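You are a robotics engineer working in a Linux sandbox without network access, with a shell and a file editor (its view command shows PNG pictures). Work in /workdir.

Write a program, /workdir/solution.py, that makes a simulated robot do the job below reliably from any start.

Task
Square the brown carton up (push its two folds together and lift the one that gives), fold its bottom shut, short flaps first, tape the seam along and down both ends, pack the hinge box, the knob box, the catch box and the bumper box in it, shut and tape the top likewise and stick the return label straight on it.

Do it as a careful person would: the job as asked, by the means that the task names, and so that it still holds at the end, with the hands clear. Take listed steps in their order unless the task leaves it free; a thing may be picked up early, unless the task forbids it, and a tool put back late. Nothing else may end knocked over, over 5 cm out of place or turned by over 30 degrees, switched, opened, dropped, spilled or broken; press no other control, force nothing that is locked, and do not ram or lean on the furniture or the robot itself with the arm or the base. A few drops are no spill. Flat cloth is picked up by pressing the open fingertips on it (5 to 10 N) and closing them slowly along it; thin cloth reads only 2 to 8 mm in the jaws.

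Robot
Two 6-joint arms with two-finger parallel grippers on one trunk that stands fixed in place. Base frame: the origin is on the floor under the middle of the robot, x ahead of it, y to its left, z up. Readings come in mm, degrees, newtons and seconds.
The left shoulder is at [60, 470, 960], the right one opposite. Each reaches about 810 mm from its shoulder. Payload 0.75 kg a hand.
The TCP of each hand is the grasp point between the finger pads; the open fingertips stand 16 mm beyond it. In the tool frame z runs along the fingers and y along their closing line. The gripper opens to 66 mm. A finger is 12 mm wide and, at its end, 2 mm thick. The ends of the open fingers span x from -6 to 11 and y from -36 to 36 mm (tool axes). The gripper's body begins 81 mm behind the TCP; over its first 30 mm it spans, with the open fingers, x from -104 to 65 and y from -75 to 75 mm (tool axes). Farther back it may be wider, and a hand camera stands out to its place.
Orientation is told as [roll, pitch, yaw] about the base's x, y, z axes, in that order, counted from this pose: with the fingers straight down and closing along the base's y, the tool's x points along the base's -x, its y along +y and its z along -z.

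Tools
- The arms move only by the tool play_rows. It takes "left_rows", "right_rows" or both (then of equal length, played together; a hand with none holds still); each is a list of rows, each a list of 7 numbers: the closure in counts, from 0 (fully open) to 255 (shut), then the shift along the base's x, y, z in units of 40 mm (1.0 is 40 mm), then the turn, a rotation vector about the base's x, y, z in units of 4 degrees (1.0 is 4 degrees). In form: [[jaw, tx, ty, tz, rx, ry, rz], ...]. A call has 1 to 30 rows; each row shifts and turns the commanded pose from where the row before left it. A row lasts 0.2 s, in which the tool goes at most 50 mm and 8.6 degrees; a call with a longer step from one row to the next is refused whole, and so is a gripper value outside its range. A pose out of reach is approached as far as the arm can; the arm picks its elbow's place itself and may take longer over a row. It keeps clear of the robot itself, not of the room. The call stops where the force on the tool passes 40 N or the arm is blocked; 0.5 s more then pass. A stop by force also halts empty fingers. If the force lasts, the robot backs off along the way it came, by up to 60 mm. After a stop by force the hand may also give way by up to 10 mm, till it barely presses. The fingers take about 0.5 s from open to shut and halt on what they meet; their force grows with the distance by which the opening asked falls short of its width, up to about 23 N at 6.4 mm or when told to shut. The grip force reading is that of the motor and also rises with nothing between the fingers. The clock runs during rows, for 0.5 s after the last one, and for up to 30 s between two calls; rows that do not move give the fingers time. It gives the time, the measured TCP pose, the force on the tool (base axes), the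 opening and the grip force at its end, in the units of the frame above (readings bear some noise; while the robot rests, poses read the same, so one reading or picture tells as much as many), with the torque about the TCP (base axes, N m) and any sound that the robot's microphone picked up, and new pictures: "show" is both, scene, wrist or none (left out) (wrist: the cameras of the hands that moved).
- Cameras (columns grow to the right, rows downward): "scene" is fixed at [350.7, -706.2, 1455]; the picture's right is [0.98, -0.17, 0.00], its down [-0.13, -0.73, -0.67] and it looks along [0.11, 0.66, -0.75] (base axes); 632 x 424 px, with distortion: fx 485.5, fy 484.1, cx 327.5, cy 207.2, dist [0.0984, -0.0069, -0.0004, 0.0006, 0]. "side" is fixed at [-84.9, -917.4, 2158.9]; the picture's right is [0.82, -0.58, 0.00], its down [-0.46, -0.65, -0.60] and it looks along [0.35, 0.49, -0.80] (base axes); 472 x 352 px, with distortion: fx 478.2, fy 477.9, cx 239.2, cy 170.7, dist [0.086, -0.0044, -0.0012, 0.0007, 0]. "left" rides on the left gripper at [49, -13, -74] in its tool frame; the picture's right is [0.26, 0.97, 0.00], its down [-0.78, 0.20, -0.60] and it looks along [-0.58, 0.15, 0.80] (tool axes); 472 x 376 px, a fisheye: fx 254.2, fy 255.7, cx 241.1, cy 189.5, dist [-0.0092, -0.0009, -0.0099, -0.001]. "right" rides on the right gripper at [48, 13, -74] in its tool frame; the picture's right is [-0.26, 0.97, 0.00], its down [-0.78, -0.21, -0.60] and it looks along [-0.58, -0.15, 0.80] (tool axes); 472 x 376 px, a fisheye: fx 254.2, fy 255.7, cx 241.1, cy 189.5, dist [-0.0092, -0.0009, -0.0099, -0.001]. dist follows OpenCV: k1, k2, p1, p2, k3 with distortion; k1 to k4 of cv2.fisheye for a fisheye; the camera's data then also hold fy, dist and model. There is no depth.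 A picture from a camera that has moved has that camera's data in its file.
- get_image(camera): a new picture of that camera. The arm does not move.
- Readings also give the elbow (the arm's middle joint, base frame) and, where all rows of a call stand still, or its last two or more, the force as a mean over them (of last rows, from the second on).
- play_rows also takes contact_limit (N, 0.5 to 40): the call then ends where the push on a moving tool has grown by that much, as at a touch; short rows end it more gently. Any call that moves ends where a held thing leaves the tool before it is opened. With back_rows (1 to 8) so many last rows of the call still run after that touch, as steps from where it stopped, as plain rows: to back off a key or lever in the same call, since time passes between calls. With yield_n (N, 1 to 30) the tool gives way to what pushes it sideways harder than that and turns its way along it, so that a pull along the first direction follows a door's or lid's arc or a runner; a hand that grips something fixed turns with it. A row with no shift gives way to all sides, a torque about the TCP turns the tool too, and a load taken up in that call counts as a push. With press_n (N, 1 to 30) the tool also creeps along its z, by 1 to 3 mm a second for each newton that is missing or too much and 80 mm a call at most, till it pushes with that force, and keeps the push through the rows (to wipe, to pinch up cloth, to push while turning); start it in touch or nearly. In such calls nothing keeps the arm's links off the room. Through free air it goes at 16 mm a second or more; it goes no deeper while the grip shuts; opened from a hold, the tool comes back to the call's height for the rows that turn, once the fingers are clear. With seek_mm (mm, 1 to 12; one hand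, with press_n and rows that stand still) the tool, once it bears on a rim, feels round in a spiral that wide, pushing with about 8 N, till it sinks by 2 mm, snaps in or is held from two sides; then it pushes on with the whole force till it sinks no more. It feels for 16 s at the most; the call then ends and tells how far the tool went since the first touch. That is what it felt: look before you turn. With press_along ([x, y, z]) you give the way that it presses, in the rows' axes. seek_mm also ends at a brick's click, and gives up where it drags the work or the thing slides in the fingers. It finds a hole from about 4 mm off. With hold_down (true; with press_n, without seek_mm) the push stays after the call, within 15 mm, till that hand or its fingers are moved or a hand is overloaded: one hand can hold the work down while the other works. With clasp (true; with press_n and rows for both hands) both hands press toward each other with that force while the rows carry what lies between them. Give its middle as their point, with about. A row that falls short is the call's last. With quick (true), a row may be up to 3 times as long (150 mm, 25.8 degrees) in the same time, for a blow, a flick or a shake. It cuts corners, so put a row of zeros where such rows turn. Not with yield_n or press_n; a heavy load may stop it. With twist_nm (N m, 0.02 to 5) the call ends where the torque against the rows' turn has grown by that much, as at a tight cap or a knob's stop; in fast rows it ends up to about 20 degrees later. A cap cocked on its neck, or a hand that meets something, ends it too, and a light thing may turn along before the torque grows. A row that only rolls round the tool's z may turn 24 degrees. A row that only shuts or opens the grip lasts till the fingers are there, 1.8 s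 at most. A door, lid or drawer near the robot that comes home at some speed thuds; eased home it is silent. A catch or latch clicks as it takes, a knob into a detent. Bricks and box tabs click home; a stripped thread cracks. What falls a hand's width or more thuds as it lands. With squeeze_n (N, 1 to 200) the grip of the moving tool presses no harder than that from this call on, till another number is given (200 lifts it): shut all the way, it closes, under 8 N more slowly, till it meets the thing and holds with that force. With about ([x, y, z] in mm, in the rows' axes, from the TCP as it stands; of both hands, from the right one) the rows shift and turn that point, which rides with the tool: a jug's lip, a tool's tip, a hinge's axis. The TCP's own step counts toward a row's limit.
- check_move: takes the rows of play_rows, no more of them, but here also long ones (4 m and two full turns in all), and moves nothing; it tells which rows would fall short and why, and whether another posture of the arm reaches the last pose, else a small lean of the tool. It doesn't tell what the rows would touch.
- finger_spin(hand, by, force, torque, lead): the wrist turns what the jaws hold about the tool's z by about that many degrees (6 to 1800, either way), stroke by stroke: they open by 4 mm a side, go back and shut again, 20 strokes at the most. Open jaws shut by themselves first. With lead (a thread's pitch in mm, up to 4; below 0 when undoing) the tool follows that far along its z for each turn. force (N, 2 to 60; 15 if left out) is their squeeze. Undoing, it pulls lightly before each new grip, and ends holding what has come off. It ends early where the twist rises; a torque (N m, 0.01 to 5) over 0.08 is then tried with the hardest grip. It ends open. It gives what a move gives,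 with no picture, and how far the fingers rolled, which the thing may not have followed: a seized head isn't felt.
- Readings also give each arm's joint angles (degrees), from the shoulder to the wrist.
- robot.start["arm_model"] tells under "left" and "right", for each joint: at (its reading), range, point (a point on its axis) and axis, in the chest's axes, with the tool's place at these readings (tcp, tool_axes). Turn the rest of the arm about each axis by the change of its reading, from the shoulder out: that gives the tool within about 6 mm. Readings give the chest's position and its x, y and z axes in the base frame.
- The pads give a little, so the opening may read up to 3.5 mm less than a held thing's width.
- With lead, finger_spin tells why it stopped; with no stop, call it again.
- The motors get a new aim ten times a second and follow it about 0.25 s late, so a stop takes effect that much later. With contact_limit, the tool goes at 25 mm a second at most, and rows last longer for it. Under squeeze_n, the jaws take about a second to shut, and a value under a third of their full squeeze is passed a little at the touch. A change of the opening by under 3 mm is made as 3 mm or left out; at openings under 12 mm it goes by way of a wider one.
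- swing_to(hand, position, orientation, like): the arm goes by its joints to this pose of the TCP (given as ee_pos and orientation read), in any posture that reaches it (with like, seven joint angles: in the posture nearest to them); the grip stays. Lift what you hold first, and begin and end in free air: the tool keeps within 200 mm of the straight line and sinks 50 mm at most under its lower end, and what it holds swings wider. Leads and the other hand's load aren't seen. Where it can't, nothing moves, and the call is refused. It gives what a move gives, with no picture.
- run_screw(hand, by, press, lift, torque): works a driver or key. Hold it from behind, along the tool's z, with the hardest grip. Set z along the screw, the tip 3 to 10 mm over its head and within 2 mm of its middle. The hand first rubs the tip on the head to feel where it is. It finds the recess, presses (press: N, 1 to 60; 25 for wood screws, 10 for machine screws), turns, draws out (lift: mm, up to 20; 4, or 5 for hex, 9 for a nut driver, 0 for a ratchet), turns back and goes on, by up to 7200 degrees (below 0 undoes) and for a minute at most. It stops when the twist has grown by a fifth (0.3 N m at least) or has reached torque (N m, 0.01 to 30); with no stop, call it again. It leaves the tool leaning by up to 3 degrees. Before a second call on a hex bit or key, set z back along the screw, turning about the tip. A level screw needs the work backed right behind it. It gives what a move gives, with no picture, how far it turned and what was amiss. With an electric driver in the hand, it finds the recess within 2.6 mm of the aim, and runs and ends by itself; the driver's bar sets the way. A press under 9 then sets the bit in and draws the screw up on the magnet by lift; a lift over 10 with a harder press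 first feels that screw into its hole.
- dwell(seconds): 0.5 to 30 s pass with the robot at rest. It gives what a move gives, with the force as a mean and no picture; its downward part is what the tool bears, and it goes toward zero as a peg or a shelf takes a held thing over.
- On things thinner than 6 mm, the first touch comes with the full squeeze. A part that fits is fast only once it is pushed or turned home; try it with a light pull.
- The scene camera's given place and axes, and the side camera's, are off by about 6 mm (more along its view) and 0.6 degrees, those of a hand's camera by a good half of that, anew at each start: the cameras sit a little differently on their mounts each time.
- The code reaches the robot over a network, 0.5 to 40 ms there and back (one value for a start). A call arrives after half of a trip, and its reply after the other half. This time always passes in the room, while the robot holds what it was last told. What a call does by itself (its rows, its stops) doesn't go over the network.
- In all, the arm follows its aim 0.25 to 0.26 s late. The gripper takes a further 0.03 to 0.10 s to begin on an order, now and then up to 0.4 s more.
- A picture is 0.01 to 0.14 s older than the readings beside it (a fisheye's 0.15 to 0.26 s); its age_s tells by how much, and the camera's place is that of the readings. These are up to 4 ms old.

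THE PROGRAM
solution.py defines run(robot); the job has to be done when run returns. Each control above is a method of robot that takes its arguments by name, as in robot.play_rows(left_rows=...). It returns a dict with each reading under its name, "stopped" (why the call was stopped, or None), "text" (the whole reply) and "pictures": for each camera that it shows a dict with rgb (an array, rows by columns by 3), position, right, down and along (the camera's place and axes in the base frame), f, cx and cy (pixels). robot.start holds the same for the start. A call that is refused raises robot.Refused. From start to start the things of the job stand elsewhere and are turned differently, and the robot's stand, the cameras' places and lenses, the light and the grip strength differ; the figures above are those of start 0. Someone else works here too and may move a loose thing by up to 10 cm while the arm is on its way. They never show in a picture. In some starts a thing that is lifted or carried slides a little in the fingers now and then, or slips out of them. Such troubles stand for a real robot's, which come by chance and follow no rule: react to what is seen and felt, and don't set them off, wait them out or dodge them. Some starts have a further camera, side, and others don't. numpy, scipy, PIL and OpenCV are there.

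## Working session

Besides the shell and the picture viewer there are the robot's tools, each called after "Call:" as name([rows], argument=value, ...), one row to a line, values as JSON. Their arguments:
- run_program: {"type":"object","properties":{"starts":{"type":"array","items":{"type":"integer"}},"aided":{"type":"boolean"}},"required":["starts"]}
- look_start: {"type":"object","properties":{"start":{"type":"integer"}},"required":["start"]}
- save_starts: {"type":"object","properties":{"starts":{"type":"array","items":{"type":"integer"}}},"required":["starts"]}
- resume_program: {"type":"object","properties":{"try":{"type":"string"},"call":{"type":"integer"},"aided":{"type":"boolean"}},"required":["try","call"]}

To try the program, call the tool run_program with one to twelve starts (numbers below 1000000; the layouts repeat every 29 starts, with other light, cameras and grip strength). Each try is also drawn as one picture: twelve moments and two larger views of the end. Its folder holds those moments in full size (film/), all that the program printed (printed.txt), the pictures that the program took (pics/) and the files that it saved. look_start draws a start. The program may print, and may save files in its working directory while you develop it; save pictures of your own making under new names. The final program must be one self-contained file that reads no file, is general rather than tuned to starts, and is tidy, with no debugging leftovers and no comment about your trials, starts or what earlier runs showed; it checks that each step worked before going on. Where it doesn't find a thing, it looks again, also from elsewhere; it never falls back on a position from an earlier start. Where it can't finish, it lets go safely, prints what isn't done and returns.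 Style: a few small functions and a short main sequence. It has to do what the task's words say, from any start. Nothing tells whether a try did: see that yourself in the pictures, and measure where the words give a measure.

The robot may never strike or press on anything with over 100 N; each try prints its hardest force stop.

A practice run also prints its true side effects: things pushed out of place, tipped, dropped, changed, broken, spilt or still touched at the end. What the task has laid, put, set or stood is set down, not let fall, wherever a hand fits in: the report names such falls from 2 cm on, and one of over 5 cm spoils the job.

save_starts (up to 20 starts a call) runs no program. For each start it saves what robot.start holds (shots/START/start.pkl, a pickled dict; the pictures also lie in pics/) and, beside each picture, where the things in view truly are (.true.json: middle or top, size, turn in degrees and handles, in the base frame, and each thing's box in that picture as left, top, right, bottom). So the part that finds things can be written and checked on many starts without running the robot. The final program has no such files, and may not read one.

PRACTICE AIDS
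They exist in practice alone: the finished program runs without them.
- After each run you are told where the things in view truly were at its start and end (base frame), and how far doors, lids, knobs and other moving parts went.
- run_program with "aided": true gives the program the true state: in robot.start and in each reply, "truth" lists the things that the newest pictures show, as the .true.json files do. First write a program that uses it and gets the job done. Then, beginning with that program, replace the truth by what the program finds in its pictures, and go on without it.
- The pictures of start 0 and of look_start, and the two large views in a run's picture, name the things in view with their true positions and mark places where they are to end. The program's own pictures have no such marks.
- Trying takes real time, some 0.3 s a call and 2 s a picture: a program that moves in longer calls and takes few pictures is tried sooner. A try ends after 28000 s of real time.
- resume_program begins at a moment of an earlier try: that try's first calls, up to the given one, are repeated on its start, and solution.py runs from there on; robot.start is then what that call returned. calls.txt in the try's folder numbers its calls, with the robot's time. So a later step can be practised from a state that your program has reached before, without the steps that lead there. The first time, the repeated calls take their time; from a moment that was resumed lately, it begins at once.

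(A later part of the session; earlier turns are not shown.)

```bash
cd /workdir; cat s/6carton.py s/7flaps.py
```

```text
# ---------------------------------------------------------------- squaring the carton

def wedging(F, lean, w=-137, z=0):
    """The shut left fingers at the flat carton's near edge, where the lower layer stands out a little."""
    return at_tip(F.at(-60, w, z), tool(F.yaw + 90, 43, 90) @ turn((0, 1, 0), -lean), SHUT)


def lifting(F, twist, tilt, roll):
    """The right hand's lower finger beside the right fold, against it, on the arc that this fold makes, and away again."""
    arc = [(33 + 142 * cos(a), 2 + 142 * sin(a)) for a in (0, 12, 25, 40, 55, 70, 85, 100, 115, 128, 140)]
    return [at_tip(F.at(s, -62, z), tool(F.yaw + 180 - twist, tilt, roll), OPEN, aside=-33) for s, z in [(201, 0), *arc, (15, 168), (115, 180)]]


def plan_square(job, F):
    """The merit of squaring the carton at this place, and the best lean of the left hand and way of the right."""
    things = job.things(job.carton)
    left = max((merit(job.left, wedging(F, lean, -125, 0), things) - 0.1 * abs(lean - 15), lean) for lean in (10, 20, 30))
    ways = [(lifting(F, twist, tilt, roll), 0.1 * abs(twist - 20) + 0.2 * abs(tilt - 40)) for twist in (20, 40, 0) for tilt in (40, 32) for roll in (90, -90)]
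    right = max(((min(merit(job.right, way[0], things), 12 + 2 * ease("right", way[:12:5])) - cost, way) for way, cost in ways), key=lambda w: w[0])
    room = gap(F.moved(-25, 5, F.size + (50, 10, 0)), things)
    firm = job.inside([F.at(-60, -137, 0), F.at(201, -62, 0)])
    behind = max(632, job.table[..., 0].min() + 385) - F.footprint()[:, 0].max()
    return min(left[0], right[0], 15 + room, 10 + firm, 25 + behind), left[1], right[1]


def turning(A, B):
    return [[A.towards(B, k).at(s, w, 10) for k in np.linspace(0, 1, 4)] for s, w in ((-155, -45), (140, 0))]


def plan_slide(job, goal):
    """The merit of the best place to which the right hand slides the flat carton before both turn it to the goal, and that place."""
    F, things = job.carton, job.things(job.carton)

    def worth(via):
        room = min(gap(a.towards(b, k), things) for a, b in ((F, via), (via, goal)) for k in (0.3, 0.5, 0.7, 0.9))
        return min(room, 15) + 3 * min(ease("left", pressing(job.left, turning(via, goal)[0][:1])), 4) - 5 * (via is not F)
    vias = [Frame(*goal.at(s, w, 0)[:2], F.yaw, F.size) for s in (-50, -25, 0, 25) for w in (-50, -25, 0)]
    return max(((worth(via), via) for via in [F] + vias), key=lambda plan: plan[0])


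def see_flat(job, near):
    job.fly({job.right: (*gaze(near.c, 360, bearing(near.c - SHOULDER["right"]), 10), OPEN)})
    job.carton = find_flat(job.look("right", *job.fixed), near) or search(job, find_flat)


def bring_round(job):
    """Slides and turns the flat carton to where both hands can work on it."""
    places = [Frame(x, y, yaw, job.carton.size) for x in range(430, 500, 15) for y in range(-300, -50, 25) for yaw in (-102, -110, -118)]
    best, goal = max(((min(plan_square(job, F)[0], 25) - 0.01 * np.linalg.norm(F.pose - (450, -170, -105)), F) for F in places), key=lambda p: p[0])
    for tries in range(7):
        F = job.carton
        if plan_square(job, F)[0] > best - 6 - 2 * tries:
            return
        via = plan_slide(job, goal)[1]
        if np.linalg.norm(via.c - F.c) > 15:
            drag(job, {job.right: [F.at(0, 0, 11), via.at(0, 0, 11)]})
        else:
            via = goal
            drag(job, dict(zip(job.hands, turning(F, goal))))
            job.park(job.left)
        see_flat(job, via)
    raise Failed("the flat carton could not be brought within reach")


def touch(job, poses):
    """How much higher than reckoned each hand meets the table at its pose."""
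    job.settle({h: raised(pose, 7) for h, pose in poses.items()}, 80)
    job.move({h: h.aim for h in poses}, rest=9, press_n=3, press_along=[0, 0, -1])
    heights = {h: h.pose[0][2] - pose[0][2] for h, pose in poses.items()}
    job.settle({h: raised(pose, heights[h] + 12) for h, pose in poses.items()}, 80)
    return heights


def square(job):
    """The left hand holds the lower layer down, while the right pushes the other fold towards it and lifts that till the creases have set."""
    left, right = job.hands
    _, lean, way = plan_square(job, job.carton)
    job.fly({left: raised(wedging(job.carton, lean), 130), right: raised(way[0], 130)}, 110)
    before, F = job.carton, find_flat(job.look("left", "right"), job.carton)
    if not F or np.linalg.norm(F.pose - before.pose) > 15:
        raise Failed("the flat carton has moved")
    job.carton, (_, lean, way) = F, plan_square(job, F)
    heights = touch(job, {left: wedging(F, lean), right: way[0]})
    way, edge = [raised(pose, heights[right]) for pose in way], lambda w, z: wedging(F, lean, w, heights[left] + z)
    job.move({left: edge(-137, 6), right: raised(way[0], 7)}, speed=40, rest=1)
    tell(job, 'lev', F)
    job.move({left: edge(-114, 6)}, speed=40, rest=1)
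    tell(job, 'in', F, 'l')
    job.move({left: pushing("left", edge(-114, 3.5), 2 * F.v - 10 * UP)}, speed=20, rest=2)
    tell(job, 'pressed %.1f' % (left.tip()[2] - TABLE - heights[left]), F, 'l')
    if not 1.2 < left.tip()[2] - TABLE - heights[left] < 6.5:
        raise Failed("the left fingers missed the carton's lower layer")
    job.move({right: [raised(way[1], 3), *way[2:4]]}, speed=45, rest=1)
    tell(job, '25', F)
    job.carton = F.moved(-75, 10, (227, 254, 157))
    job.move({right: way[4:12]}, speed=100)
    job.wait(12)
    tell(job, '135', F)
    job.move({right: way[12:]})
    job.move({left: [edge(-118, 12), edge(-150, 30), edge(-160, 120)]})
    tell(job, 'off', F)


# ---------------------------------------------------------------- standing the carton up

# How far the upper flaps (near, far, left, right) are folded in.
UNFOLDED, WIDE_OPEN, AJAR, SHUT_TOP = (0, 0, 0, 0), (0, -46, 0, 0), (53, 53, 90, 90), (90, 90, 90, 90)


def find_lying(views, near, end):
    """The squared carton on its front wall, with its far end this far from the middle of its walls."""
    fit = find(lambda x, y, yaw, angle: lying_carton(x, y, yaw, angle, end), CARD, (*near.pose, 90), views, 130, range(-40, 41, 10), (8,))
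    if sure(fit, 0.75, 40) and abs(fit.values[3] - 90) < 15:
        return Frame(*fit.values[:3], (227, 254, 157))


def find_upright(views, near, top, *states):
    """The standing carton, whose upper flaps are about as in one of the states."""
    fit = max((find(upright_carton, CARD, (*near.pose, 0, top, *state), views, 130, range(-40, 41, 10), (4, 1, 10, 10, 10, 10), tries=1)
               for state in states), key=lambda fit: fit.score)
    if sure(fit, 0.7, 40):
        F = Frame(*fit.values[:2], fit.values[2] + fit.values[3] / 2, (227, 157, top))
        F.flaps = fit.values[5:]
        return F


def watching(job, hand, height):
    """From where the left hand sees the carton's left end, and the right hand its near side."""
    return (*gaze(job.carton.at(0, 0, height - 60), 370, *((-50, 35) if hand is job.left else (45, 28))), OPEN)


def view_carton(job, height):
    job.fly({h: watching(job, h, height) for h in job.hands}, height + 40)
    return job.look("left", "right", *job.fixed)


def see_lying(job, end):
    found = find_lying(view_carton(job, 157), job.carton, end)
    job.carton = found or job.carton
    return found


def see_upright(job, top, *states):
    for _ in range(2):
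        found = find_upright(view_carton(job, top + 76), job.carton, top, *states)
        if found:
            job.carton = found
            return found
        job.carton = job.carton.towards(job.spot, 1)
    raise Failed("the carton is not seen standing")


def work_spot(job):
    """Where both hands reach all of the standing carton."""
    def worth(F):
        room, firm = gap(F, job.things(job.carton)), job.inside([F.at(-113, -78, 0)])
        return min(room, 20) + min(firm + 45, 0) - 0.2 * np.linalg.norm(F.pose - (380, -75, -50))
    return max((Frame(x, y, -50, (227, 157, 0)) for x in range(380, 411, 5) for y in range(-110, -60, 5)), key=worth)


def swinging(A, B, twist, dip, length):
    """The right hand takes the lying carton by its upper near flap, lets it hang, and stands it at B; it then is that long under the fingers."""
    def at(share, w, z, down, jaw=SHUT):
        F = A.towards(B, share)
        return F.at(5, w, z), turn(F.u, -down) @ tool(F.yaw + 90 + twist, 90, -90), jaw
    hang, before = np.hypot(length, 150), at(0, -112, 160, dip, OPEN)
    return [drawn_back(before, 55), before, at(0, -110, 180, dip), at(0, -98, 210, dip + 5), at(0, -75, min(250, hang + 10), dip + 18),
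            at(0.15, -45, hang + 14, 60), at(0.55, -20, hang + 24, 68), at(1, -8, hang + 24, 76), at(1, -8, hang - 2, 76),
            at(1, 28, (hang + length) / 2 + 2, 76), at(1, 66, length - 2, 76)]


def plan_stand(A, B, length):
    ways = [(swinging(A, B, twist, dip, length), 0.2 * abs(dip - 25) + 0.1 * abs(twist - 10)) for twist in range(-20, 31, 10) for dip in (20, 30, 40)]
    return max(ways, key=lambda way: min(ease("right", way[0]), 15) - way[1])[0]


def stand_up(job, end):
    """Stands the lying carton on its far end, which is this far from the middle of its walls."""
    hand, length = job.right, 111 + end
    way = plan_stand(job.carton, job.spot, length)
    job.park(job.left)
    job.fly({hand: way[0]}, 175)
    job.move({hand: way[1]}, speed=80)
    job.move({hand: way[2]}, speed=40, rest=2)
    tell(job, 'pinched', job.carton, 'r')
    if hand.width < 1:
        raise Failed("the fingers missed the carton's flap")
    job.move({hand: way[3:8]}, speed=110)
    job.move({hand: way[8:]}, speed=70)
    job.grip(hand, jaw_for(33))
    job.settle({hand: drawn_back(hand.aim, 55)})
    job.carton = job.spot


def clasping(job, w, *points):
    """Both hands' way points on the end walls: each is the carton's place, a height, a gap to the walls and a force.
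    The fingers are rolled, as only their flanks have a hold on card."""
    return {h: [pushing(h.name, at_tip(F.at(end * (113 + out), w, z), tool(F.yaw + 90 + 75 * end, 41, 35 * end), SHUT), -end * force * F.u)
                for F, z, out, force in points] for h, end in zip(job.hands, (-1, 1))}


def carry_carton(job, w, *points):
    """Clasps the carton between the shut fingertips, takes it through some places and heights, and lets it go."""
    (F, z), (G, z1) = points[0], points[-1]
    job.fly({h: way[0] for h, way in clasping(job, w, (F, z + 70, 45, 0)).items()}, z + 70)
    job.settle(clasping(job, w, (F, z, 22, 0)), 100)
    job.move(clasping(job, w, (F, z, 0, 0), (F, z, 0, 7)), speed=50, rest=1)
    tell(job, 'clasped', F)
    for point in points[1:]:
        job.move(clasping(job, w, (*point, 0, 7)), speed=60, spin=20, rest=3)
        tell(job, 'carried', F)
        if np.linalg.norm(job.left.tip() - job.right.tip()) < 215:
            raise Failed("the carton has slipped from between the hands")
    job.settle(clasping(job, w, (G, z1, 5, 0), (G, z1 + 6, 25, 0), (G, z1 + 85, 45, 0)), 80)


def lay_down(job):
    """Lifted by the near upper corners of its end walls, the carton swings over, and comes down on its far wall."""
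    F = job.carton
    carry_carton(job, -45, (F, 130), (F, 195), (F, 123))
    job.carton = F.moved(0, -50, (227, 254, 157))
    if not see_lying(job, 54):
        raise Failed("the carton is not seen lying")


def line_up(job, top, *states):
    """Looks at the standing carton, and brings it to the work spot if it is not there. It is lifted if it stands on its flaps."""
    for _ in range(4):
        F, z = see_upright(job, top, *states), top - 15
        if np.linalg.norm(F.c - job.spot.c) < 16 and abs(F.yaw - job.spot.yaw) < 6:
            return F
        lift = 12 * (top > RIM)
        carry_carton(job, 0, (F, z), *[(F.towards(job.spot, k), z + lift) for k in (0, 0.5, 1)], (job.spot, z))
        job.carton = job.spot
    raise Failed("the carton could not be brought to its place")


# ---------------------------------------------------------------- folding the flaps

def fold_short_flaps(job, top):
    """Each hand pushes a short flap over, and then squeezes it against its wall between the fingers till the crease has set."""
    F, ends = job.carton, dict(zip(job.hands, (-1, 1)))
    axes = {h: max((tool(F.yaw + 90 + 90 * end, 20, roll) for roll in (90, -90)), key=lambda R: -abs(joints(h.name, F.at(110 * end, 0, top), R)[5]))
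            for h, end in ends.items()}

    def at(h, inwards, up, width=66):
        return at_tip(F.at(ends[h] * (109 - inwards), 0, top - 4 + up), axes[h], jaw_for(width), aside=width / 2)
    both = lambda *points: {h: [at(h, *p) for p in points] for h in ends}
    job.fly({h: at(h, -35, 55) for h in ends}, top + 95)
    job.move(both((-3, 55), (16, 52), (37, 41), (48, 20), (49, 3), (45, -15), (40, -35, 62)), speed=70)
    tell(job, 'over', F)
    for point in ((35, -45, 50), (28, -48, 37), (21, -48, 24))[:2 if top == RIM else 3]:
        with suppress(Failed):  # the robot may take the yielding flap for a thing that has left its fingers
            job.move(both(point), speed=40, rest=2, squeeze_n=6)
    job.wait(15 if top == RIM else 10)
    tell(job, 'held', F)
    job.settle(both((38, -35), (42, -15), (42, 5), (22, 38), (-35, 60)), 100)
    job.move({h: h.aim for h in ends}, rest=1, squeeze_n=200)


def on_flap(F, hand, angle, radius, force=0.0):
    """The shut fingertips on the outside of the far (left hand) or near (right hand) long flap, bent in by an angle."""
    side, R = (1, tool(F.yaw - 45, 45)) if hand.name == "left" else (-1, tool(F.yaw + 90, 38))
    along, into = cos(angle) * UP - side * sin(angle) * F.v, -sin(angle) * UP - side * cos(angle) * F.v
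    return pushing(hand.name, at_tip(F.at(0, side * 76.5, F.size[2]) + radius * along - 4 * into, R, SHUT), force * into)


def fold_long_flaps(job, top, *folding):
    """The folding hands push their long flaps over, and hold them down till the creases have set. A hand that doesn't fold backs its wall up."""
    F = job.carton
    along = lambda hand, *points: [on_flap(F, hand, *p) for p in points]
    out = {job.right: min(F.flaps[0], 0), job.left: min(F.flaps[1], 0)}
    fold = (0, 60, 0 if len(folding) > 1 else 3), (10, 60, 4), (25, 60, 6), (45, 58, 6.5), (65, 54, 7), (80, 48, 8), (91, 48, 8)
    job.fly({h: on_flap(F, h, out[h] - 22, 66 - 0.42 * out[h]) for h in out}, top + 95)
    job.move({h: along(h, (out[h] - 22, 60)) if h in folding else along(h, (out[h] - 22, 40), (-22, 10), (0, -8)) for h in out}, speed=70)
    job.move({h: along(h, (out[h] / 2 - 10, 58), *fold) if h in folding else
              along(h, (0, -8), *[(0, -8, 0.6 * force * cos(angle)) for angle, _, force in fold]) for h in out}, speed=60)
    job.wait(7 if min(out[h] for h in folding) > -20 else 25)
    tell(job, 'held', F)
    job.settle({h: along(h, (80, 50, 5), (60, 56), (40, 66), (25, 95)) if h in folding else along(h, (-60, 25), (-25, 90)) for h in out}, 100)


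def shut(job, top):
    """Folds the flaps that are seen to stand, short ones first."""
    fars = (0, WIDE_OPEN[1]) if top == RIM else (0,)
    states = [(0, far, left, right) for far in fars for left in (0, 90) for right in (0, 90)] + [AJAR, SHUT_TOP, (0, 53, 90, 90), (53, 0, 90, 90)]
    for _ in range(6):
        flaps = line_up(job, top, *states).flaps
        if min(flaps[2:]) < 55:
            fold_short_flaps(job, top)
        elif min(flaps[:2]) < 35:
            # The empty carton would tip under one hand; the packed one is folded flap by flap, as its creases yield unequally.
            fold_long_flaps(job, top, *(job.hands if top > RIM else [job.left if flaps[1] < 35 else job.right]))
        else:
            return
    raise Failed("the flaps do not stay folded")
```

```bash
cd /workdir; cat s/8pack.py s/8tape.py
```

```text
# ---------------------------------------------------------------- packing

FLOOR, TILT = 7.5, 20
# For each box: how far ahead of its middle it is taken, where along the carton it is set down, and where to its near side is pushed.
STOWING = {"catch": (9, -26, -67), "bumper": (6, 27, 71), "hinge": (18, -28, -22), "knob": (16, 25, None)}


def open_wide(job):
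    """The right hand holds the near wall while the left bends the far flap outwards, so that a hand fits in, and then draws the carton aside."""
    F, (left, right), aside = job.carton, job.hands, Frame(395, -145, -50, job.carton.size)
    bending = lambda *points: [at_tip(F.at(0, w, RIM + up), turn(F.u, -lean) @ tool(F.yaw, 38), SHUT) for w, up, lean in points]
    R = max((tool(F.yaw + 90, 4, roll) for roll in (90, -90)), key=lambda R: slack("right", F.at(0, -74, RIM), R))
    job.park(left)
    job.fly({right: (F.at(0, -79, RIM + 110), R, OPEN)}, RIM + 100)
    job.move({right: (F.at(0, -74, RIM + 9), R)}, speed=100)
    job.grip(right, SHUT)
    job.fly({left: bending((55, 100, 10))[0]}, RIM + 100)
    tell(job, 'pinched', F)
    job.move({left: bending((55, 62, 10), (80, 58, 10), (112, 44, 18), (132, 18, 25), (135, 0, 25))}, speed=55)
    job.wait(6)
    tell(job, 'out', F)
    job.settle({left: bending((120, 40, 25), (95, 110, 20))}, 100)
    job.move({right: (aside.at(0, -74, RIM + 9), turn(UP, aside.yaw - F.yaw) @ R)}, speed=70)
    job.grip(right, jaw_for(33))
    job.settle({right: drawn_back(right.aim, 105)})
    job.carton = aside
    if see_upright(job, RIM, UNFOLDED, WIDE_OPEN).flaps[1] > -30:
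        raise Failed("the far flap is not bent outwards")


def taking(name, box, floor=0.0):
    """The right hand's grasp of a box for packing."""
    return grasp(box, 180 * (abs(wrap(box.yaw - 55)) > 90), TILT, 0, STOWING[name][0], floor)


def handy(job, name, F):
    """How well the right hand can take a box from this place."""
    carton = job.carton.moved(0, 25, (227, 207, RIM + 76))
    things = [carton, *job.things(job.boxes[name], job.carton)]
    return merit(job.right, taking(name, F), things) + 2 * min(gap(F, things) - 10, 0) + 2 * min(job.inside(F.footprint()[[0, 4, -5, -1]]) - 8, 0)


def handing_places(job, name):
    places = [Frame(x, y, yaw, job.boxes[name].size) for x in range(290, 480, 15) for y in range(40, 150, 10) for yaw in (40, 55, 70)]
    return sorted(((handy(job, name, F) - 0.01 * np.linalg.norm(F.pose - (350, 90, 60)), F) for F in places), key=lambda place: -place[0])[:20]


def over_floor(job, name, s, up):
    """The right hand's pose that holds a box this far along the carton, and this high above its floor."""
    F = job.carton
    return taking(name, Frame(*F.at(s, 31 - STOWING[name][0], 0)[:2], F.yaw + 90, job.boxes[name].size), FLOOR + up)


def push_aside(job, name):
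    """The shut fingers push a box towards its end wall. The left hand backs that wall up if it can, or else the carton may slide along."""
    F, (left, right), push = job.carton, job.hands, STOWING[name][2]
    way, backing = np.sign(push), [at_tip(F.at(s, 0, z), tool(F.yaw - 35, 58), SHUT) for s, z in ((-160, 140), (-140, 80), (-115, 80))]
    track = [(-8 * way, 52, 0), (-8 * way, 17, 5), ((push - 8 * way) / 2, 17, 20), (push, 17, 25), (push - 12 * way, 25, 20), (0, 60, 0)]
    job.grip(right, SHUT)
    if way < 0:
        job.fly({left: backing[0]}, 140)
        job.move({left: backing[1:]}, speed=90)
    job.move({right: [at_tip(F.at(s, 30, z), turn(F.v, -way * lean) @ tool(F.yaw + 90, TILT)) for s, z, lean in track]}, speed=70)
    inbox(job, name, 'pushed')
    if way < 0:
        job.move({left: backing[1::-1]})


def see_packed(job, name):
    """The hand comes out and looks. Gives the place of the box along the carton."""
    job.settle({job.right: [over_floor(job, name, 0, 70), (*over_floor(job, name, 0, 190), OPEN)]})
    views, size, (_, s, push) = job.look("right", *job.fixed), job.boxes[name].size, STOWING[name]
    job.carton = F = find_upright(views, job.carton, RIM, WIDE_OPEN) or job.carton
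    guess = (*F.at(s + (push or 0) / 3, 25, 0)[:2], F.yaw + 90, FLOOR)
    fit = find(box_shape(*size), BOX_PAINTS[name], guess, views[:1], 60, range(-20, 21, 10), (2,), ("dark", *CARD))
    say('   packed', name, fm(F.of(vec(*fit.values[:2], 0))[:2]), '%.0f %.2f/%d' % (fit.values[2] - F.yaw - 90, fit.share, fit.agreed))
    return F.of(vec(*fit.values[:2], 0))[0]


def stow(job, name):
    """Lowers the held box into the carton, lets it go on the floor and pushes it aside. False if it has left the fingers."""
    hand, size, (_, s, push) = job.right, job.boxes[name].size, STOWING[name]
    at, s = lambda s, up: over_floor(job, name, s, up), s - np.sign(s) * (BOXES[name][1] - size[1]) / 2
    job.fly({hand: at(0, 205)}, 215)
    F = find_upright(job.look("right", *job.fixed), job.carton, RIM, WIDE_OPEN)
    if not F:
        raise Failed("the carton is not seen below the box")
    job.carton = F
    job.settle({hand: at(0, 190)})
    inbox(job, name, 'over')
    if not holding(hand, size[1]):
        return False
    job.settle({hand: [at(0, 110), at(0.3 * s, 62), at(s, 48)]}, 90)
    inbox(job, name, 'in')
    job.move({hand: at(s, -2)}, speed=50, rest=1)
    inbox(job, name, 'down')
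    job.grip(hand, jaw_for(min(size[1] + 10, 66)))
    job.move({hand: at(s, 32)}, speed=80)
    inbox(job, name, 'free')
    if push:
        push_aside(job, name)
    see_packed(job, name)
    return True


def pack_box(job, name):
    """The left hand brings a box to where the right hand takes it."""
    for _ in range(6):
        if clearance(job.boxes[name].c[None], [job.carton]) < 0:
            break
        if handy(job, name, job.boxes[name]) < handing_places(job, name)[0][0] - 12:
            carry(job, name, lambda: handing_places(job, name))
        job.park(job.left)
        if pick_box(job, job.right, name, lambda box: taking(name, box), 195) and stow(job, name):
            break
    else:
        raise Failed(f"the {name} box could not be packed")
    del job.boxes[name]


# ---------------------------------------------------------------- taping

def gun_grasp(gun, twist=0.0, tilt=8.0):
    """The right hand on the tape gun's handle, the same way round on the gun whichever side is up. The usual grasp is shallow:
    the hand ends up on the gun's other side when that swings down, and the hold is then deep."""
    return gun.at(-90, -17 * gun.side, 34 + 9 * gun.side), tool(gun.yaw, tilt, twist + 90 - 90 * gun.side)


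def best_gun_grasp(job):
    worth = lambda twist, tilt: merit(job.right, gun_grasp(job.gun, twist, tilt), [job.carton]) - 0.3 * abs(twist) - 0.2 * abs(tilt - 8)
    return gun_grasp(job.gun, *max(((twist, tilt) for twist in range(-24, 25, 8) for tilt in (-22, -7, 8, 23)), key=lambda way: worth(*way)))


def gun_axes(F, pitch):
    """The gun's axes when it hangs along the seam, with its handle leaning ahead by pitch."""
    return turn(F.v, pitch) @ np.column_stack([-UP, -F.u, F.v])


def see_held_gun(job):
    """Notes how the gun sits in the fingers now: the roller's place and the gun's axes, in the tool's axes."""
    (view,), (p, R), held = job.look("right"), job.right.pose, job.held

    def shifted(slide, across, swing, pitch):
        G = held[1] @ spun(vec(0, swing, pitch))
        return G @ (held[0] @ held[1] + (slide, 0, across)), G
    fit = Fit(lambda *by: p + (shifted(*by)[0] + HANDLE @ shifted(*by)[1].T) @ R.T, np.zeros(4), (15, 15, 8, 6),
              [view], [view.shows(["blue"])], (50, 40, 30, 20, 14, 8, 8, 5, 5))
    job.held = shifted(*fit.values)
    say('   held', fm(fit.values, 1), '%.2f/%d' % (fit.share, fit.agreed), fm(job.held[0] @ job.held[1]), 'a%.0f' % np.degrees(np.arctan2(*job.held[1][::2, 0])))
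    if not sure(fit, 0.5, 22):
        raise Failed("the tape gun is not seen in the fingers")


def hang_gun(job):
    """Low over the free part of the table, eases the grip for a moment, so that the gun hangs straight down."""
    hand = job.right
    R = tool(job.carton.yaw + 90, np.interp(job.reply["right_grasp_force"], (23, 33), (48, 52)))
    job.settle({hand: flight(hand, (vec(470, -520, 1050), R), 285)}, 120, 30)
    job.grip(hand, SHUT, rest=12, squeeze_n=6)
    job.grip(hand, SHUT, rest=5, squeeze_n=200)
    G = R.T @ gun_axes(job.carton, 0)
    job.held = G @ (245, -33.3, 3), G


def take_gun(job):
    hand = job.right
    job.gun = find_gun(hover(job, hand, best_gun_grasp(job), job.carton.size[2] + 70), job.gun) or search(job, find_gun)
    pose = best_gun_grasp(job)
    job.fly({hand: within_reach(hand.name, *raised(pose, 50))}, 100)
    job.move({hand: pose}, speed=80)
    job.grip(hand, SHUT)
    if not holding(hand, 22):
        job.grip(hand, OPEN)
        raise Failed("the fingers missed the tape gun")
    job.move({hand: [within_reach(hand.name, pose[0] + by, pose[1]) for by in (120 * UP + 30 * job.gun.u, 265 * UP + 50 * job.gun.u)]}, speed=120)
    hang_gun(job)


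def rolling(job, s, z, pitch, ahead=0.0, down=0.0, w=0.0):
    """The right hand's way point that has the roller at s and z from the middle of the carton's top, and presses it ahead and down."""
    F, (offset, axes) = job.carton, job.held
    G, roller, force = gun_axes(F, pitch), F.at(s, w + 0.7 * down, F.size[2] + z), ahead * F.u - down * UP
    R = G @ axes.T
    p = roller - R @ offset
    torque = np.cross(roller - p, force) + np.cross(G @ (125, 22, 0), 3.5 * UP)
    return pushing("right", (p, turn(F.v, 0.004 * torque @ F.v) @ R), force + 3.5 * UP, torque)


def bracing(F, s, w, z, jaw, force=0.0, twist=45):
    return pushing("left", at_tip(F.at(s, w, F.size[2] + z), tool(F.yaw - twist, 50), jaw), -force * UP)


def roll(job, *points, speed=45):
    """Moves the roller through the points, and tells whether tape was heard to unroll. Halfway down a wall it may part."""
    heard = job.move({job.right: [rolling(job, *point) for point in points]}, speed, 25, rest=1)
    gun_look(job, fm(points[-1]) + " " + heard.replace(", ", "") + " rd " + fm(roller(job)))
    if "snap" in heard and all(point[1] >= -30 for point in points):
        raise Failed("the tape broke")
    return "rip" in heard


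def tack(job, s, z, to, pitch, forces, w):
    """Rolls a short way on an end wall, harder each time, till the tape takes. Gives that force."""
    for force in forces:
        if roll(job, (s, z, pitch, np.sign(force)), (s, z, pitch, force, 0, w), (s, to, pitch, force, 0, w)):
            return force
    raise Failed("the tape does not stick")


def roller(job):
    """Where the roller is, from the middle of the carton's top."""
    p, R = job.right.pose
    return job.carton.of(p + R @ job.held[0]) - job.carton.size[2] * UP


def steer(job, s, z, pitch):
    """Brings the roller to a place in free air, and trims the arm till it is there."""
    F = job.carton
    for _ in range(3):
        roll(job, (s, z, pitch))
        off = roller(job) - (s, 0, z)
        if abs(off).max() < 4:
            return
        job.right.trim(F.at(*np.clip(off, -12, 12)) - F.c)


def mount_top(job):
    """Lifts the roller from the left wall over the edge, and sets it down on the seam. If it sinks, the carton has slid ahead."""
    for _ in range(3):
        roll(job, (-126, -4, -10, 0.5), (-126, 26, -5))
        see_held_gun(job)
        steer(job, -105, 23, 2)
        roll(job, (-105, 14, 5, 0, 9))
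        if roller(job)[2] > 4:
            return
        job.carton = job.carton.moved(18, 0)
    raise Failed("the roller does not get over the carton's edge")


def lay_tape(job):
    """While the left hand holds the flaps down, the gun rolls up the left wall, along the seam and down the right wall, and cuts."""
    F, (left, right) = job.carton, job.hands
    job.fly({left: bracing(F, 60, 0, 70, OPEN, 0, 30)}, F.size[2] + 60)
    job.move({left: [bracing(F, 60, 0, 30, OPEN, 3, 35), bracing(F, 60, 0, 5, OPEN, 12)]}, speed=60)
    high = RIM + FLAP - F.size[2]
    round_the_end = [(-60, high + 10, 0, 0, 0, -190), (-165, high, -5, 0, 0, -130), (-160, high - 20, -10), (-145, -20, -12), (-145, -50, -12)]
    job.move({right: [rolling(job, *point) for point in round_the_end]}, 130, 25, rest=2)
    see_held_gun(job)
    steer(job, -145, -50, -12)
    w = (0, 5, -5)[job.attempt] + (6 if F.size[2] == RIM else -3)
    force = tack(job, -126, -50, -38, -12, (6.5, 8, 9.5), w) + 1
    roll(job, (-126, -24, -12, force, 0, w))
    lifted = F.of(right.pose[0] + gun_axes(F, -12) @ job.held[1].T @ job.held[0])[2] - F.size[2] + 24
    roll(job, (-126, -8 - lifted, -12, force, 0, w))
    mount_top(job)
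    F = job.carton
    roll(job, (-66, 14, 6, 0.3, 9))
    job.move({left: [bracing(F, 60, 0, 22, OPEN), bracing(F, 40, 70, 25, SHUT, 0, 55), bracing(F, 0, 58, 20, SHUT, 0, 55)]}, speed=80)
    job.move({left: bracing(F, 0, 58, 5, SHUT, 15, 55)}, speed=50)
    if not roll(job, (90, 14, 10, 0.3, 9), speed=60):
        raise Failed("the tape does not follow the seam")
    roll(job, (110, 14, 12, 0.3, 8), (126, 13, 15, 0.3, 3), (142, 10, 20), (144, 0, 50))
    see_held_gun(job)
    steer(job, 138, -10, 73)
    force = tack(job, 126, -10, -22, 73, (-7, -9, -11), 4)
    roll(job, (126, -49, 73, force, 0.7, 4))
    roll(job, (142, -44, 73))


def leave_carton(job):
    """Takes the gun away, which parts the tape, and then the hand that holds the carton."""
    s = roller(job)[0]
    way = [(155, -30, 52), (185, 30, 20), (185, 40, 0, 0, 0, -100)] if s > 118 else [(s - 10, 45, 0), (s - 10, 45, 0, 0, 0, -150)]
    job.move({job.right: [rolling(job, *point) for point in way]}, 70, 25)
    job.settle({job.left: raised(job.left.pose, 50)})


def put_gun(job):
    """Sets the gun's nose on the table where it was, and lays the handle down; a little turned, if the wrist needs that."""
    hand, steps = job.right, ((75, 48, 70), (68, 70, 40), (62, 68, 0), (50, 56, 0), (35, 42, 0), (20, 28, 0), (8, 16, 0), (0, 10, 0))
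    laying = lambda F: [(F.at(135 - 240 * cos(angle), -17, 43 + 240 * sin(angle) - 37 * sin(angle) ** 2 + clear), tool(F.yaw, tilt))
                        for angle, tilt, clear in steps]
    places = [Frame(*(job.gun_rest.pose + (0, 0, by)), job.gun_rest.size) for by in (0, 9, -9, 18, -18)]
    place = max(places, key=lambda F: min(ease("right", laying(F)), 9))
    hang_gun(job)
    job.settle({hand: laying(place)[:2]}, 120, 25)
    job.move({hand: laying(place)[2:]}, 90, 25)
    job.grip(hand, OPEN)
    job.shift(hand, 90 * UP)
    job.gun, place.side = place, 1


def tape_marks(view, F, places):
    """How much more orange than the card beside it the picture is at each place (s, z), on both sides of the carton's middle line."""
    level = np.log(cv2.GaussianBlur(view.rgb, (0, 0), 1) + 4)
    pixels = view.pixels(np.array([[F.at(s, w, F.size[2] + z) for w in (-58, -46, -5, 5, 46, 58)] for s, z in places]))
    tone = sample(level[..., 0] - level[..., 2], pixels)
    return tone[:, 2:4].min(1) - np.median(tone[:, [0, 1, 4, 5]])


def taped(job):
    """Whether tape is seen along the seam and down both ends."""
    F, ends = job.carton, dict(zip(job.hands, (-1, 1)))
    job.fly({h: (*gaze(F.at(100 * end, 0, F.size[2]), 270, -50 if end < 0 else 90, 48), OPEN) for h, end in ends.items()}, F.size[2] + 50)
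    views = job.look("left", "right", *job.fixed)
    job.carton = F = find_upright(views, F, F.size[2], SHUT_TOP) or F
    seam = np.max([tape_marks(view, F, [(s, 0) for s in range(-100, 101, 20)]) for view in views], axis=0)
    legs = [tape_marks(view, F, [(end * 113.5, -z) for z in (12, 20, 28, 36)]) for view, end in zip(views, (-1, 1))]
    say('   tape', ' | '.join(fm(100 * m) for m in (seam, *legs)))
    return min(*seam, *np.ravel(legs)) > 0.12


def tape(job, top):
    shut(job, top)
    if min(job.carton.flaps[:2]) > 75 and taped(job):
        return
    F = job.carton
    job.park(job.left)
    persist(job, take_gun)
    try:
        see_held_gun(job)
        job.fly({job.left: watching(job, job.left, top + 76)}, top + 116)
        seen = find_upright(job.look("left", *job.fixed), F, top, F.flaps) or F
        if np.linalg.norm(seen.pose - F.pose) > 15:
            job.carton = seen
            raise Failed("the carton has moved")
        try:
            lay_tape(job)
        finally:
            leave_carton(job)
    finally:
        if holding(job.right, 24):
            put_gun(job)
    if not taped(job):
        raise Failed("the tape is not seen all along the seam and down both ends")
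```

```bash
cd /workdir; cat s/8xlabel.py s/9run.py; cat d/hooks.py
```

```text
# ---------------------------------------------------------------- the label

LABEL_TILT, BITE, BESIDE = 60, 14, 36


def take_label(job):
    """The left hand pinches the end of the label that stands out from the feeder, and peels it off. Gives the roll of the fingers."""
    hand = job.left

    def at(roll, w, z, jaw):
        return at_tip(job.feeder.at(0, w - 72, 75 + z), tool(job.feeder.yaw + 90, LABEL_TILT, roll), jaw)
    roll, views = max((90, -90), key=lambda roll: merit(hand, at(roll, 0, 0, OPEN), [job.carton])), []
    job.park(job.right)
    for w, z, go in ((-70, 130, lambda path: job.fly(path, 130)), (-50, 60, job.settle)):
        go({hand: at(roll, w, z, OPEN)})
        views += job.look("left")
    job.feeder = find_feeder(views, job.feeder) or search(job, find_feeder)
    job.fly({hand: at(roll, -40, 50, jaw_for(28))}, 60)
    job.settle({hand: at(roll, -22, 2, jaw_for(28))}, 90)
    job.move({hand: at(roll, BITE, -1, jaw_for(28))}, speed=40, rest=1)
    job.move({hand: at(roll, BITE, 5, SHUT)}, rest=3)
    label_tell(job, 'shut', job.feeder)
    job.move({hand: [at(roll, BITE - 5, 20, SHUT), at(roll, BITE - 20, 50, SHUT)]}, speed=40)
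    job.settle({hand: at(roll, -50, 140, SHUT)}, 80)
    label_tell(job, 'off', job.feeder)
    if find_feeder(job.look("left", *job.fixed), job.feeder, 20):
        raise Failed("the label is still on its feeder")
    return roll


def lay_label(job, roll):
    """The left hand lays the label on the far flap, free end first, and lets go while the right holds it down. The right then dabs it on."""
    F, (left, right) = job.carton, job.hands
    held = lambda s, z, jaw=SHUT: at_tip(F.at(s, BESIDE, RIM + z), tool(F.yaw, LABEL_TILT, roll), jaw)
    on = lambda s, w, z, force=0: pushing("right", at_tip(F.at(s, BESIDE + w, RIM + z), tool(F.yaw + 130, 30), SHUT), -force * UP)
    dab = lambda s, w: [on(s, w, 14), on(s, w, 0, 6), on(s, w, 0, 6), on(s, w, 14)]
    job.fly({left: held(-15, 110)}, RIM + 60)
    job.move({left: [held(-15, 68), held(-24, 55), held(-35, 35), held(-40, 20), held(-42, 12)]}, speed=35, rest=1)
    label_tell(job, 'down', F)
    job.fly({right: on(35, 0, 40)}, RIM + 40)
    job.move({right: dab(35, 0) + dab(20, 0) + dab(5, 0)[:-1]}, speed=60, rest=1)
    job.move({left: held(-42, 11, jaw_for(14))}, speed=30, rest=2)
    job.move({left: [held(s, z, jaw_for(14)) for s, z in ((-85, 12), (-110, 25), (-130, 70))]}, speed=35)
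    label_tell(job, 'back', F)
    job.move({right: [on(5, 0, 14), *[way for w in (0, -24, 24) for s in range(48, -49, -16) for way in dab(s, w)], on(-48, 24, 60)]}, speed=90)
    label_tell(job, 'wiped', F)


def label_top(job):
    """The carton is drawn aside, which leaves room before the feeder."""
    job.spot = Frame(400, -190, -50)
    line_up(job, RIM, SHUT_TOP)
    lay_label(job, persist(job, take_label))
    views = view_carton(job, RIM + 40)
    F = find_upright(views, job.carton, RIM, SHUT_TOP) or job.carton
    fit = find(label_shape(RIM + 2), ["white"], F.moved(0, BESIDE).pose + (0, 0, 90), views, 50, range(-20, 21, 10), hiding=())
    say('   label', fm(F.of(vec(*fit.values[:2], 0))[:2]), '%.1f %.2f/%d' % (fit.values[2] - F.yaw - 90, fit.share, fit.agreed))
    if not sure(fit, 0.3, 20) or abs(wrap(fit.values[2] - F.yaw - 90, 0, 180)) > 8:
        raise Failed("the label is not seen straight on the carton")


# ---------------------------------------------------------------- the job

def withdraw(job):
    """Sets down what a hand still holds, and takes both hands away."""
    for hand in job.hands:
        with suppress(Failed):
            if hand.width > 8 and hand.jaw == SHUT:
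                for _ in range(4):
                    job.move({hand: hand.pose}, rest=28, press_n=3, press_along=[0, 0, -1])
                    job.note(job.reply, True)
                job.grip(hand, OPEN)
            elif hand.width > 0.8:
                job.grip(hand, min(hand.jaw, jaw_for(25)))
            job.settle({hand: [drawn_back(hand.aim, 25), within_reach(hand.name, *above(*drawn_back(hand.aim, 25), 190))]}, 100)
    with suppress(Failed):
        job.park(*job.hands)


def persist(job, step, *args):
    """Does a step; where it goes wrong, the hands draw back and it is begun anew."""
    outer = job.attempt
    try:
        for attempt in range(3):
            job.attempt = attempt
            try:
                return step(job, *args)
            except Failed as trouble:
                if attempt == 2:
                    raise
                print(f"Trying again: {trouble}.")
                withdraw(job)
    finally:
        job.attempt = outer


def square_up(job):
    see_flat(job, job.carton)
    bring_round(job)
    flat = job.carton
    square(job)
    if not see_lying(job, 127):
        job.carton = flat
        raise Failed("the carton is not square")


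def set_upright(job, end, top):
    job.spot = work_spot(job)
    if see_lying(job, end):
        stand_up(job, end)
    line_up(job, top, UNFOLDED)


def turn_over(job):
    persist(job, lay_down)
    persist(job, set_upright, 54, RIM)


def pack(job):
    persist(job, open_wide)
    for name in BOXES:
        persist(job, pack_box, name)


STEPS = {"find the things": survey,
         "clear the work place": lambda job: persist(job, make_room),
         "square the carton": lambda job: persist(job, square_up),
         "stand it bottom up": lambda job: persist(job, set_upright, 127, RIM + FLAP),
         "shut and tape the bottom": lambda job: persist(job, tape, RIM + FLAP),
         "turn it over": turn_over,
         "pack the boxes": pack,
         "shut and tape the top": lambda job: persist(job, tape, RIM),
         "stick the label on": label_top}


def run(robot):
    job, steps = Job(robot), list(STEPS)
    try:
        while steps:
            STEPS[steps[0]](job)
            del steps[0]
        job.park(*job.hands)
        print("The carton is packed, taped and labelled.")
    except Failed as trouble:
        withdraw(job)
        print(f"Gave up because {trouble}. Not done: {', '.join(steps)}.")
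def _flat():
    t = KNOWN['back wall']; u = unit(np.cross(UP, t['axis'])); u *= -np.sign(u[1]); c = vec(*t['centre']) - 75 * u
    return vec(*c[:2], bearing(u))
def _obj(n):
    t = KNOWN.get(n); return t and vec(*t.get('centre', t.get('top'))[:2], t['yaw'])
FINDS, FITS = [0], []
_find = find
def find(*a, **k):
    f = _find(*a, **k); LAST['fit'] = f; FITS.append(f)
    return f
def hook_find(name, truth):
    if name not in globals(): return
    f = globals()[name]
    def w(*a, **k):
        FITS.clear(); FINDS[0] += 1; blob = dumps((name, a, k, NOW)); r = f(*a, **k); fit = LAST['fit']
        open(f'find_{CALLS[0]}_{FINDS[0]}.bin', 'wb').write(blob)
        try: t = truth(*a)
        except Exception: t = None
        F = r[0] if isinstance(r, tuple) else r
        fit = max(FITS, key=lambda f: f.score)
        d = None if t is None or F is None else F.pose - t
        if d is not None: d[2] = wrap(d[2], 0, 180)
        if F is None or d is None or name not in QUIET or abs(d).max() > 15 or fit.share < (0.5 if name == 'find_feeder' else 0.8):
            say(f'  #{CALLS[0]}_{FINDS[0]}', name[5:], a[0] if isinstance(a[0], str) else '', F and fm(F.pose), 'err', d is not None and fm(d), '%.2f/%d' % (fit.share, fit.agreed), fm(fit.values[3:]))
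        return r
    globals()[name] = w
QUIET = {'find_box', 'find_gun', 'find_flat', 'find_feeder', 'find_lying', 'find_upright'}
hook_find('find_flat', lambda *a: _flat())
hook_find('find_box', lambda n, *a: _obj(n + ' box'))
hook_find('find_gun', lambda *a: _obj('blue tape gun'))
hook_find('find_feeder', lambda *a: Frame(*_obj('return label')).moved(0, 15).pose)
def tell(job, tag, F=None, hands='lr'):
    if not DETAIL[0]: return
    s = f'   {tag} #{CALLS[0]}'
    for h in job.hands:
        if h.name[0] in hands:
            o = (lambda p: F.of(p)) if F else (lambda p: p); z = o(np.zeros(3))
            s += f' {h.name[0]}: tip {fm(o(h.tip()))} e {fm(o(h.pose[0] - h.aim[0]) - z)} F {fm(o(h.force) - z)} w{h.width:.0f} |'
    say(s, state())
def boxes(tag=''):
    say('   ', tag, *[f"{n[0]}:{fm(t['centre'])} y{t['yaw']:.0f}" + (f" t{t['tilt']}" if t['tilt'] else '') for n in BOXES for t in [NOW.get(n + ' box')] if t])
_pick = pick_box
def pick_box(job, hand, name, *a):
    r = _pick(job, hand, name, *a); t = NOW.get(name + ' box')
    say(f'  #{CALLS[0]} pick', hand.name[0], name, r, 'w%.1f' % hand.width, t and ('in tool', fm((vec(*t['centre']) - hand.pose[0]) @ hand.pose[1]), 't', t['tilt'])); return r
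watch('survey', 'carry', 'draw_nearer', 'make_room')
def _lying(*a):
    t = KNOWN['brown carton']; return vec(*t['centre'][:2], t['yaw'])
hook_find('find_lying', _lying)
watch('bring_round', 'square', 'stand_up')
def _upright(*a):
    T = NOW
    for p, q in (('left wall', 'right wall'),):
        if p in T and q in T:
            p, q = vec(*T[p]['centre']), vec(*T[q]['centre']); return vec(*((p + q) / 2)[:2], bearing(q - p))
    t = KNOWN['inside']; return vec(*t['top'][:2], t['yaw'])
hook_find('find_upright', _upright)
watch('fold_short_flaps', 'fold_long_flaps')
from scipy.spatial import cKDTree
def _arm(name, p, R, jaw=0):
    q = joints(name, p, R); e = SHOULDER[name] + 305.9 * (sin(q[1] + 11.3) * heading(q[0]) + cos(q[1] + 11.3) * UP); w = p - 200 * R[:, 2]
    fore = np.array([w + k * (e - w) + 28 * d for k in np.linspace(0, 1, 10) for d in np.r_[np.eye(3), -np.eye(3)]])
    return np.vstack([p + np.vstack([BODY, FINGERS - np.sign(FINGERS[:, 1:2]) * vec(0, 33 * jaw / 255, 0)]) @ R.T, fore])
_move = Rig.move
def _checked(job, paths, *a, **k):
    P = {h: paths.get(h, (*h.aim, h.jaw)) for h in job.hands}; P = {h: [w] if isinstance(w, tuple) else w for h, w in P.items()}; least = (99, 0); sl = (99, 0, 0)
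    for i in range(max(map(len, P.values()))):
        W = {h: (*w[min(i, len(w) - 1)], h.jaw)[:3] for h, w in P.items()}
        A, B = (_arm(h.name, *W[h]) for h in job.hands); least = min(least, (int(cKDTree(A).query(B)[0].min()), i))
        sl = min(sl, *((int(slack(h.name, *W[h])), h.name[0], i) for h in paths))
    if least[0] < 18 or sl[0] < 1: say(f'  #{CALLS[0] + 1} !! hands', least, 'slack', sl)
    return _move(job, paths, *a, **k)
Rig.move = _checked
from scipy.optimize import least_squares
def gun_true(job):
    g = NOW.get('blue tape gun')
    if not g: return None
    c, h = vec(*g['centre']), vec(*g['handles'][0]); y = job.right.pose[1][:, 1] * LAST.get('gy', -1)
    def res(r):
        G = Rotation.from_rotvec(r).as_matrix(); ext = np.abs(G[2]) @ vec(307, 125, 58)
        return np.r_[G @ vec(-93.5, -17.5, 0) - (h - c), 10 * (G[:, 1] - y), np.degrees(np.arccos(G[2, 2])) - g['tilt'], 0.5 * (ext - (g['foot_top_z'][1] - g['foot_top_z'][0]))]
    x = unit(c - h); y0 = unit(y - (y @ x) * x)
    G = Rotation.from_rotvec(least_squares(res, Rotation.from_matrix(np.column_stack([x, y0, np.cross(x, y0)]) @ turn(UP, -10.6)).as_rotvec()).x).as_matrix()
    return c + G @ vec(141.5, -51, 0), G
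def gun_tell(job, tag=''):
    LAST['gy'] = np.sign(tool(0, 0)[:, 1] @ vec(0, 1, 0)); g = gun_true(job); F = job.carton
    if not g: return say('   ', tag, 'no gun')
    try: T = _upright(); T = Frame(*T[:2], wrap(T[2], -45, 180))
    except Exception: T = F
    B = np.array([T.u, T.v, UP]); x, z = B @ g[1][:, 0], B @ g[1][:, 2]; p, R = job.right.pose
    say(f'   {tag} #{CALLS[0]} tr', fm(T.of(g[0]) - F.size[2] * UP), 'p%.0f s%.0f y%.0f' % (np.degrees(np.arctan2(-x[0], -x[2])), np.degrees(np.arcsin(z[2])), np.degrees(np.arctan2(-z[0], z[1]))),
        'h', fm((g[0] - p) @ R), 'g', fm((g[0] - p) @ g[1]), 'a%.0f' % np.degrees(np.arctan2(*(g[1][:, 0] @ R)[::2])), 'F', fm(B @ job.right.force), 'w%.0f' % job.right.width)
watch('take_gun', 'put_gun')
DETAIL, GUN = [0], [0]
def gun_look(job, tag):
    if DETAIL[0] or GUN[0]: job.look('right'); gun_tell(job, tag)
watch('lay_tape')
watch('lay_down')
watch('open_wide', 'pack_box')
def inbox(job, name, tag):
    if not DETAIL[0]: return
    job.look('right'); F = job.carton
    try: T = _upright(); T = Frame(*T[:2], wrap(T[2], -45, 180))
    except Exception: T = F
    h = job.right
    say(f'   {tag} #{CALLS[0]} tip', fm(F.of(h.tip())), 'e', fm(F.of(h.pose[0]) - F.of(h.aim[0])), 'w%.0f' % h.width, 'dF', fm(F.of(T.c)[:2]), '%.0f' % (T.yaw - F.yaw),
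        *[f"{n[0]}:{fm(T.of(vec(*t['centre'])) - BOXES[n][2] / 2 * UP)} y{wrap(t['yaw'] - T.yaw - 90, 0, 180):.0f}" + (f" t{t['tilt']}" if t['tilt'] else '') for n in BOXES for t in [NOW.get(n + ' box')] if t and abs(T.of(vec(*t['centre']))[:2]).max() < 115],
        *[f"{n[0]}={t['now']:.0f}" for n, t in NOW.items() if 'top flap' in n and abs(t['now']) > 3])
watch('lay_label', 'take_label')
def label_tell(job, tag, F, cams=('left', 'right')):
    if not DETAIL[0] and not GUN[0]: return
    job.look(*cams[:1]); t = NOW.get('return label')
    if cams[1:]: job.look(*cams[1:]); t = NOW.get('return label') or t
    h = job.left
    say(f'   {tag} #{CALLS[0]} tip', fm(F.of(h.tip())), 'e', fm(F.of(h.pose[0]) - F.of(h.aim[0])), 'w%.1f' % h.width, 'F', fm(F.of(h.force + F.c)),
        t and ('label', fm(F.of(vec(*t['centre']))), 'y%.0f t%s' % (t['yaw'] - F.yaw, t.get('tilt')), t.get('size'), t.get('foot_top_z')))
```

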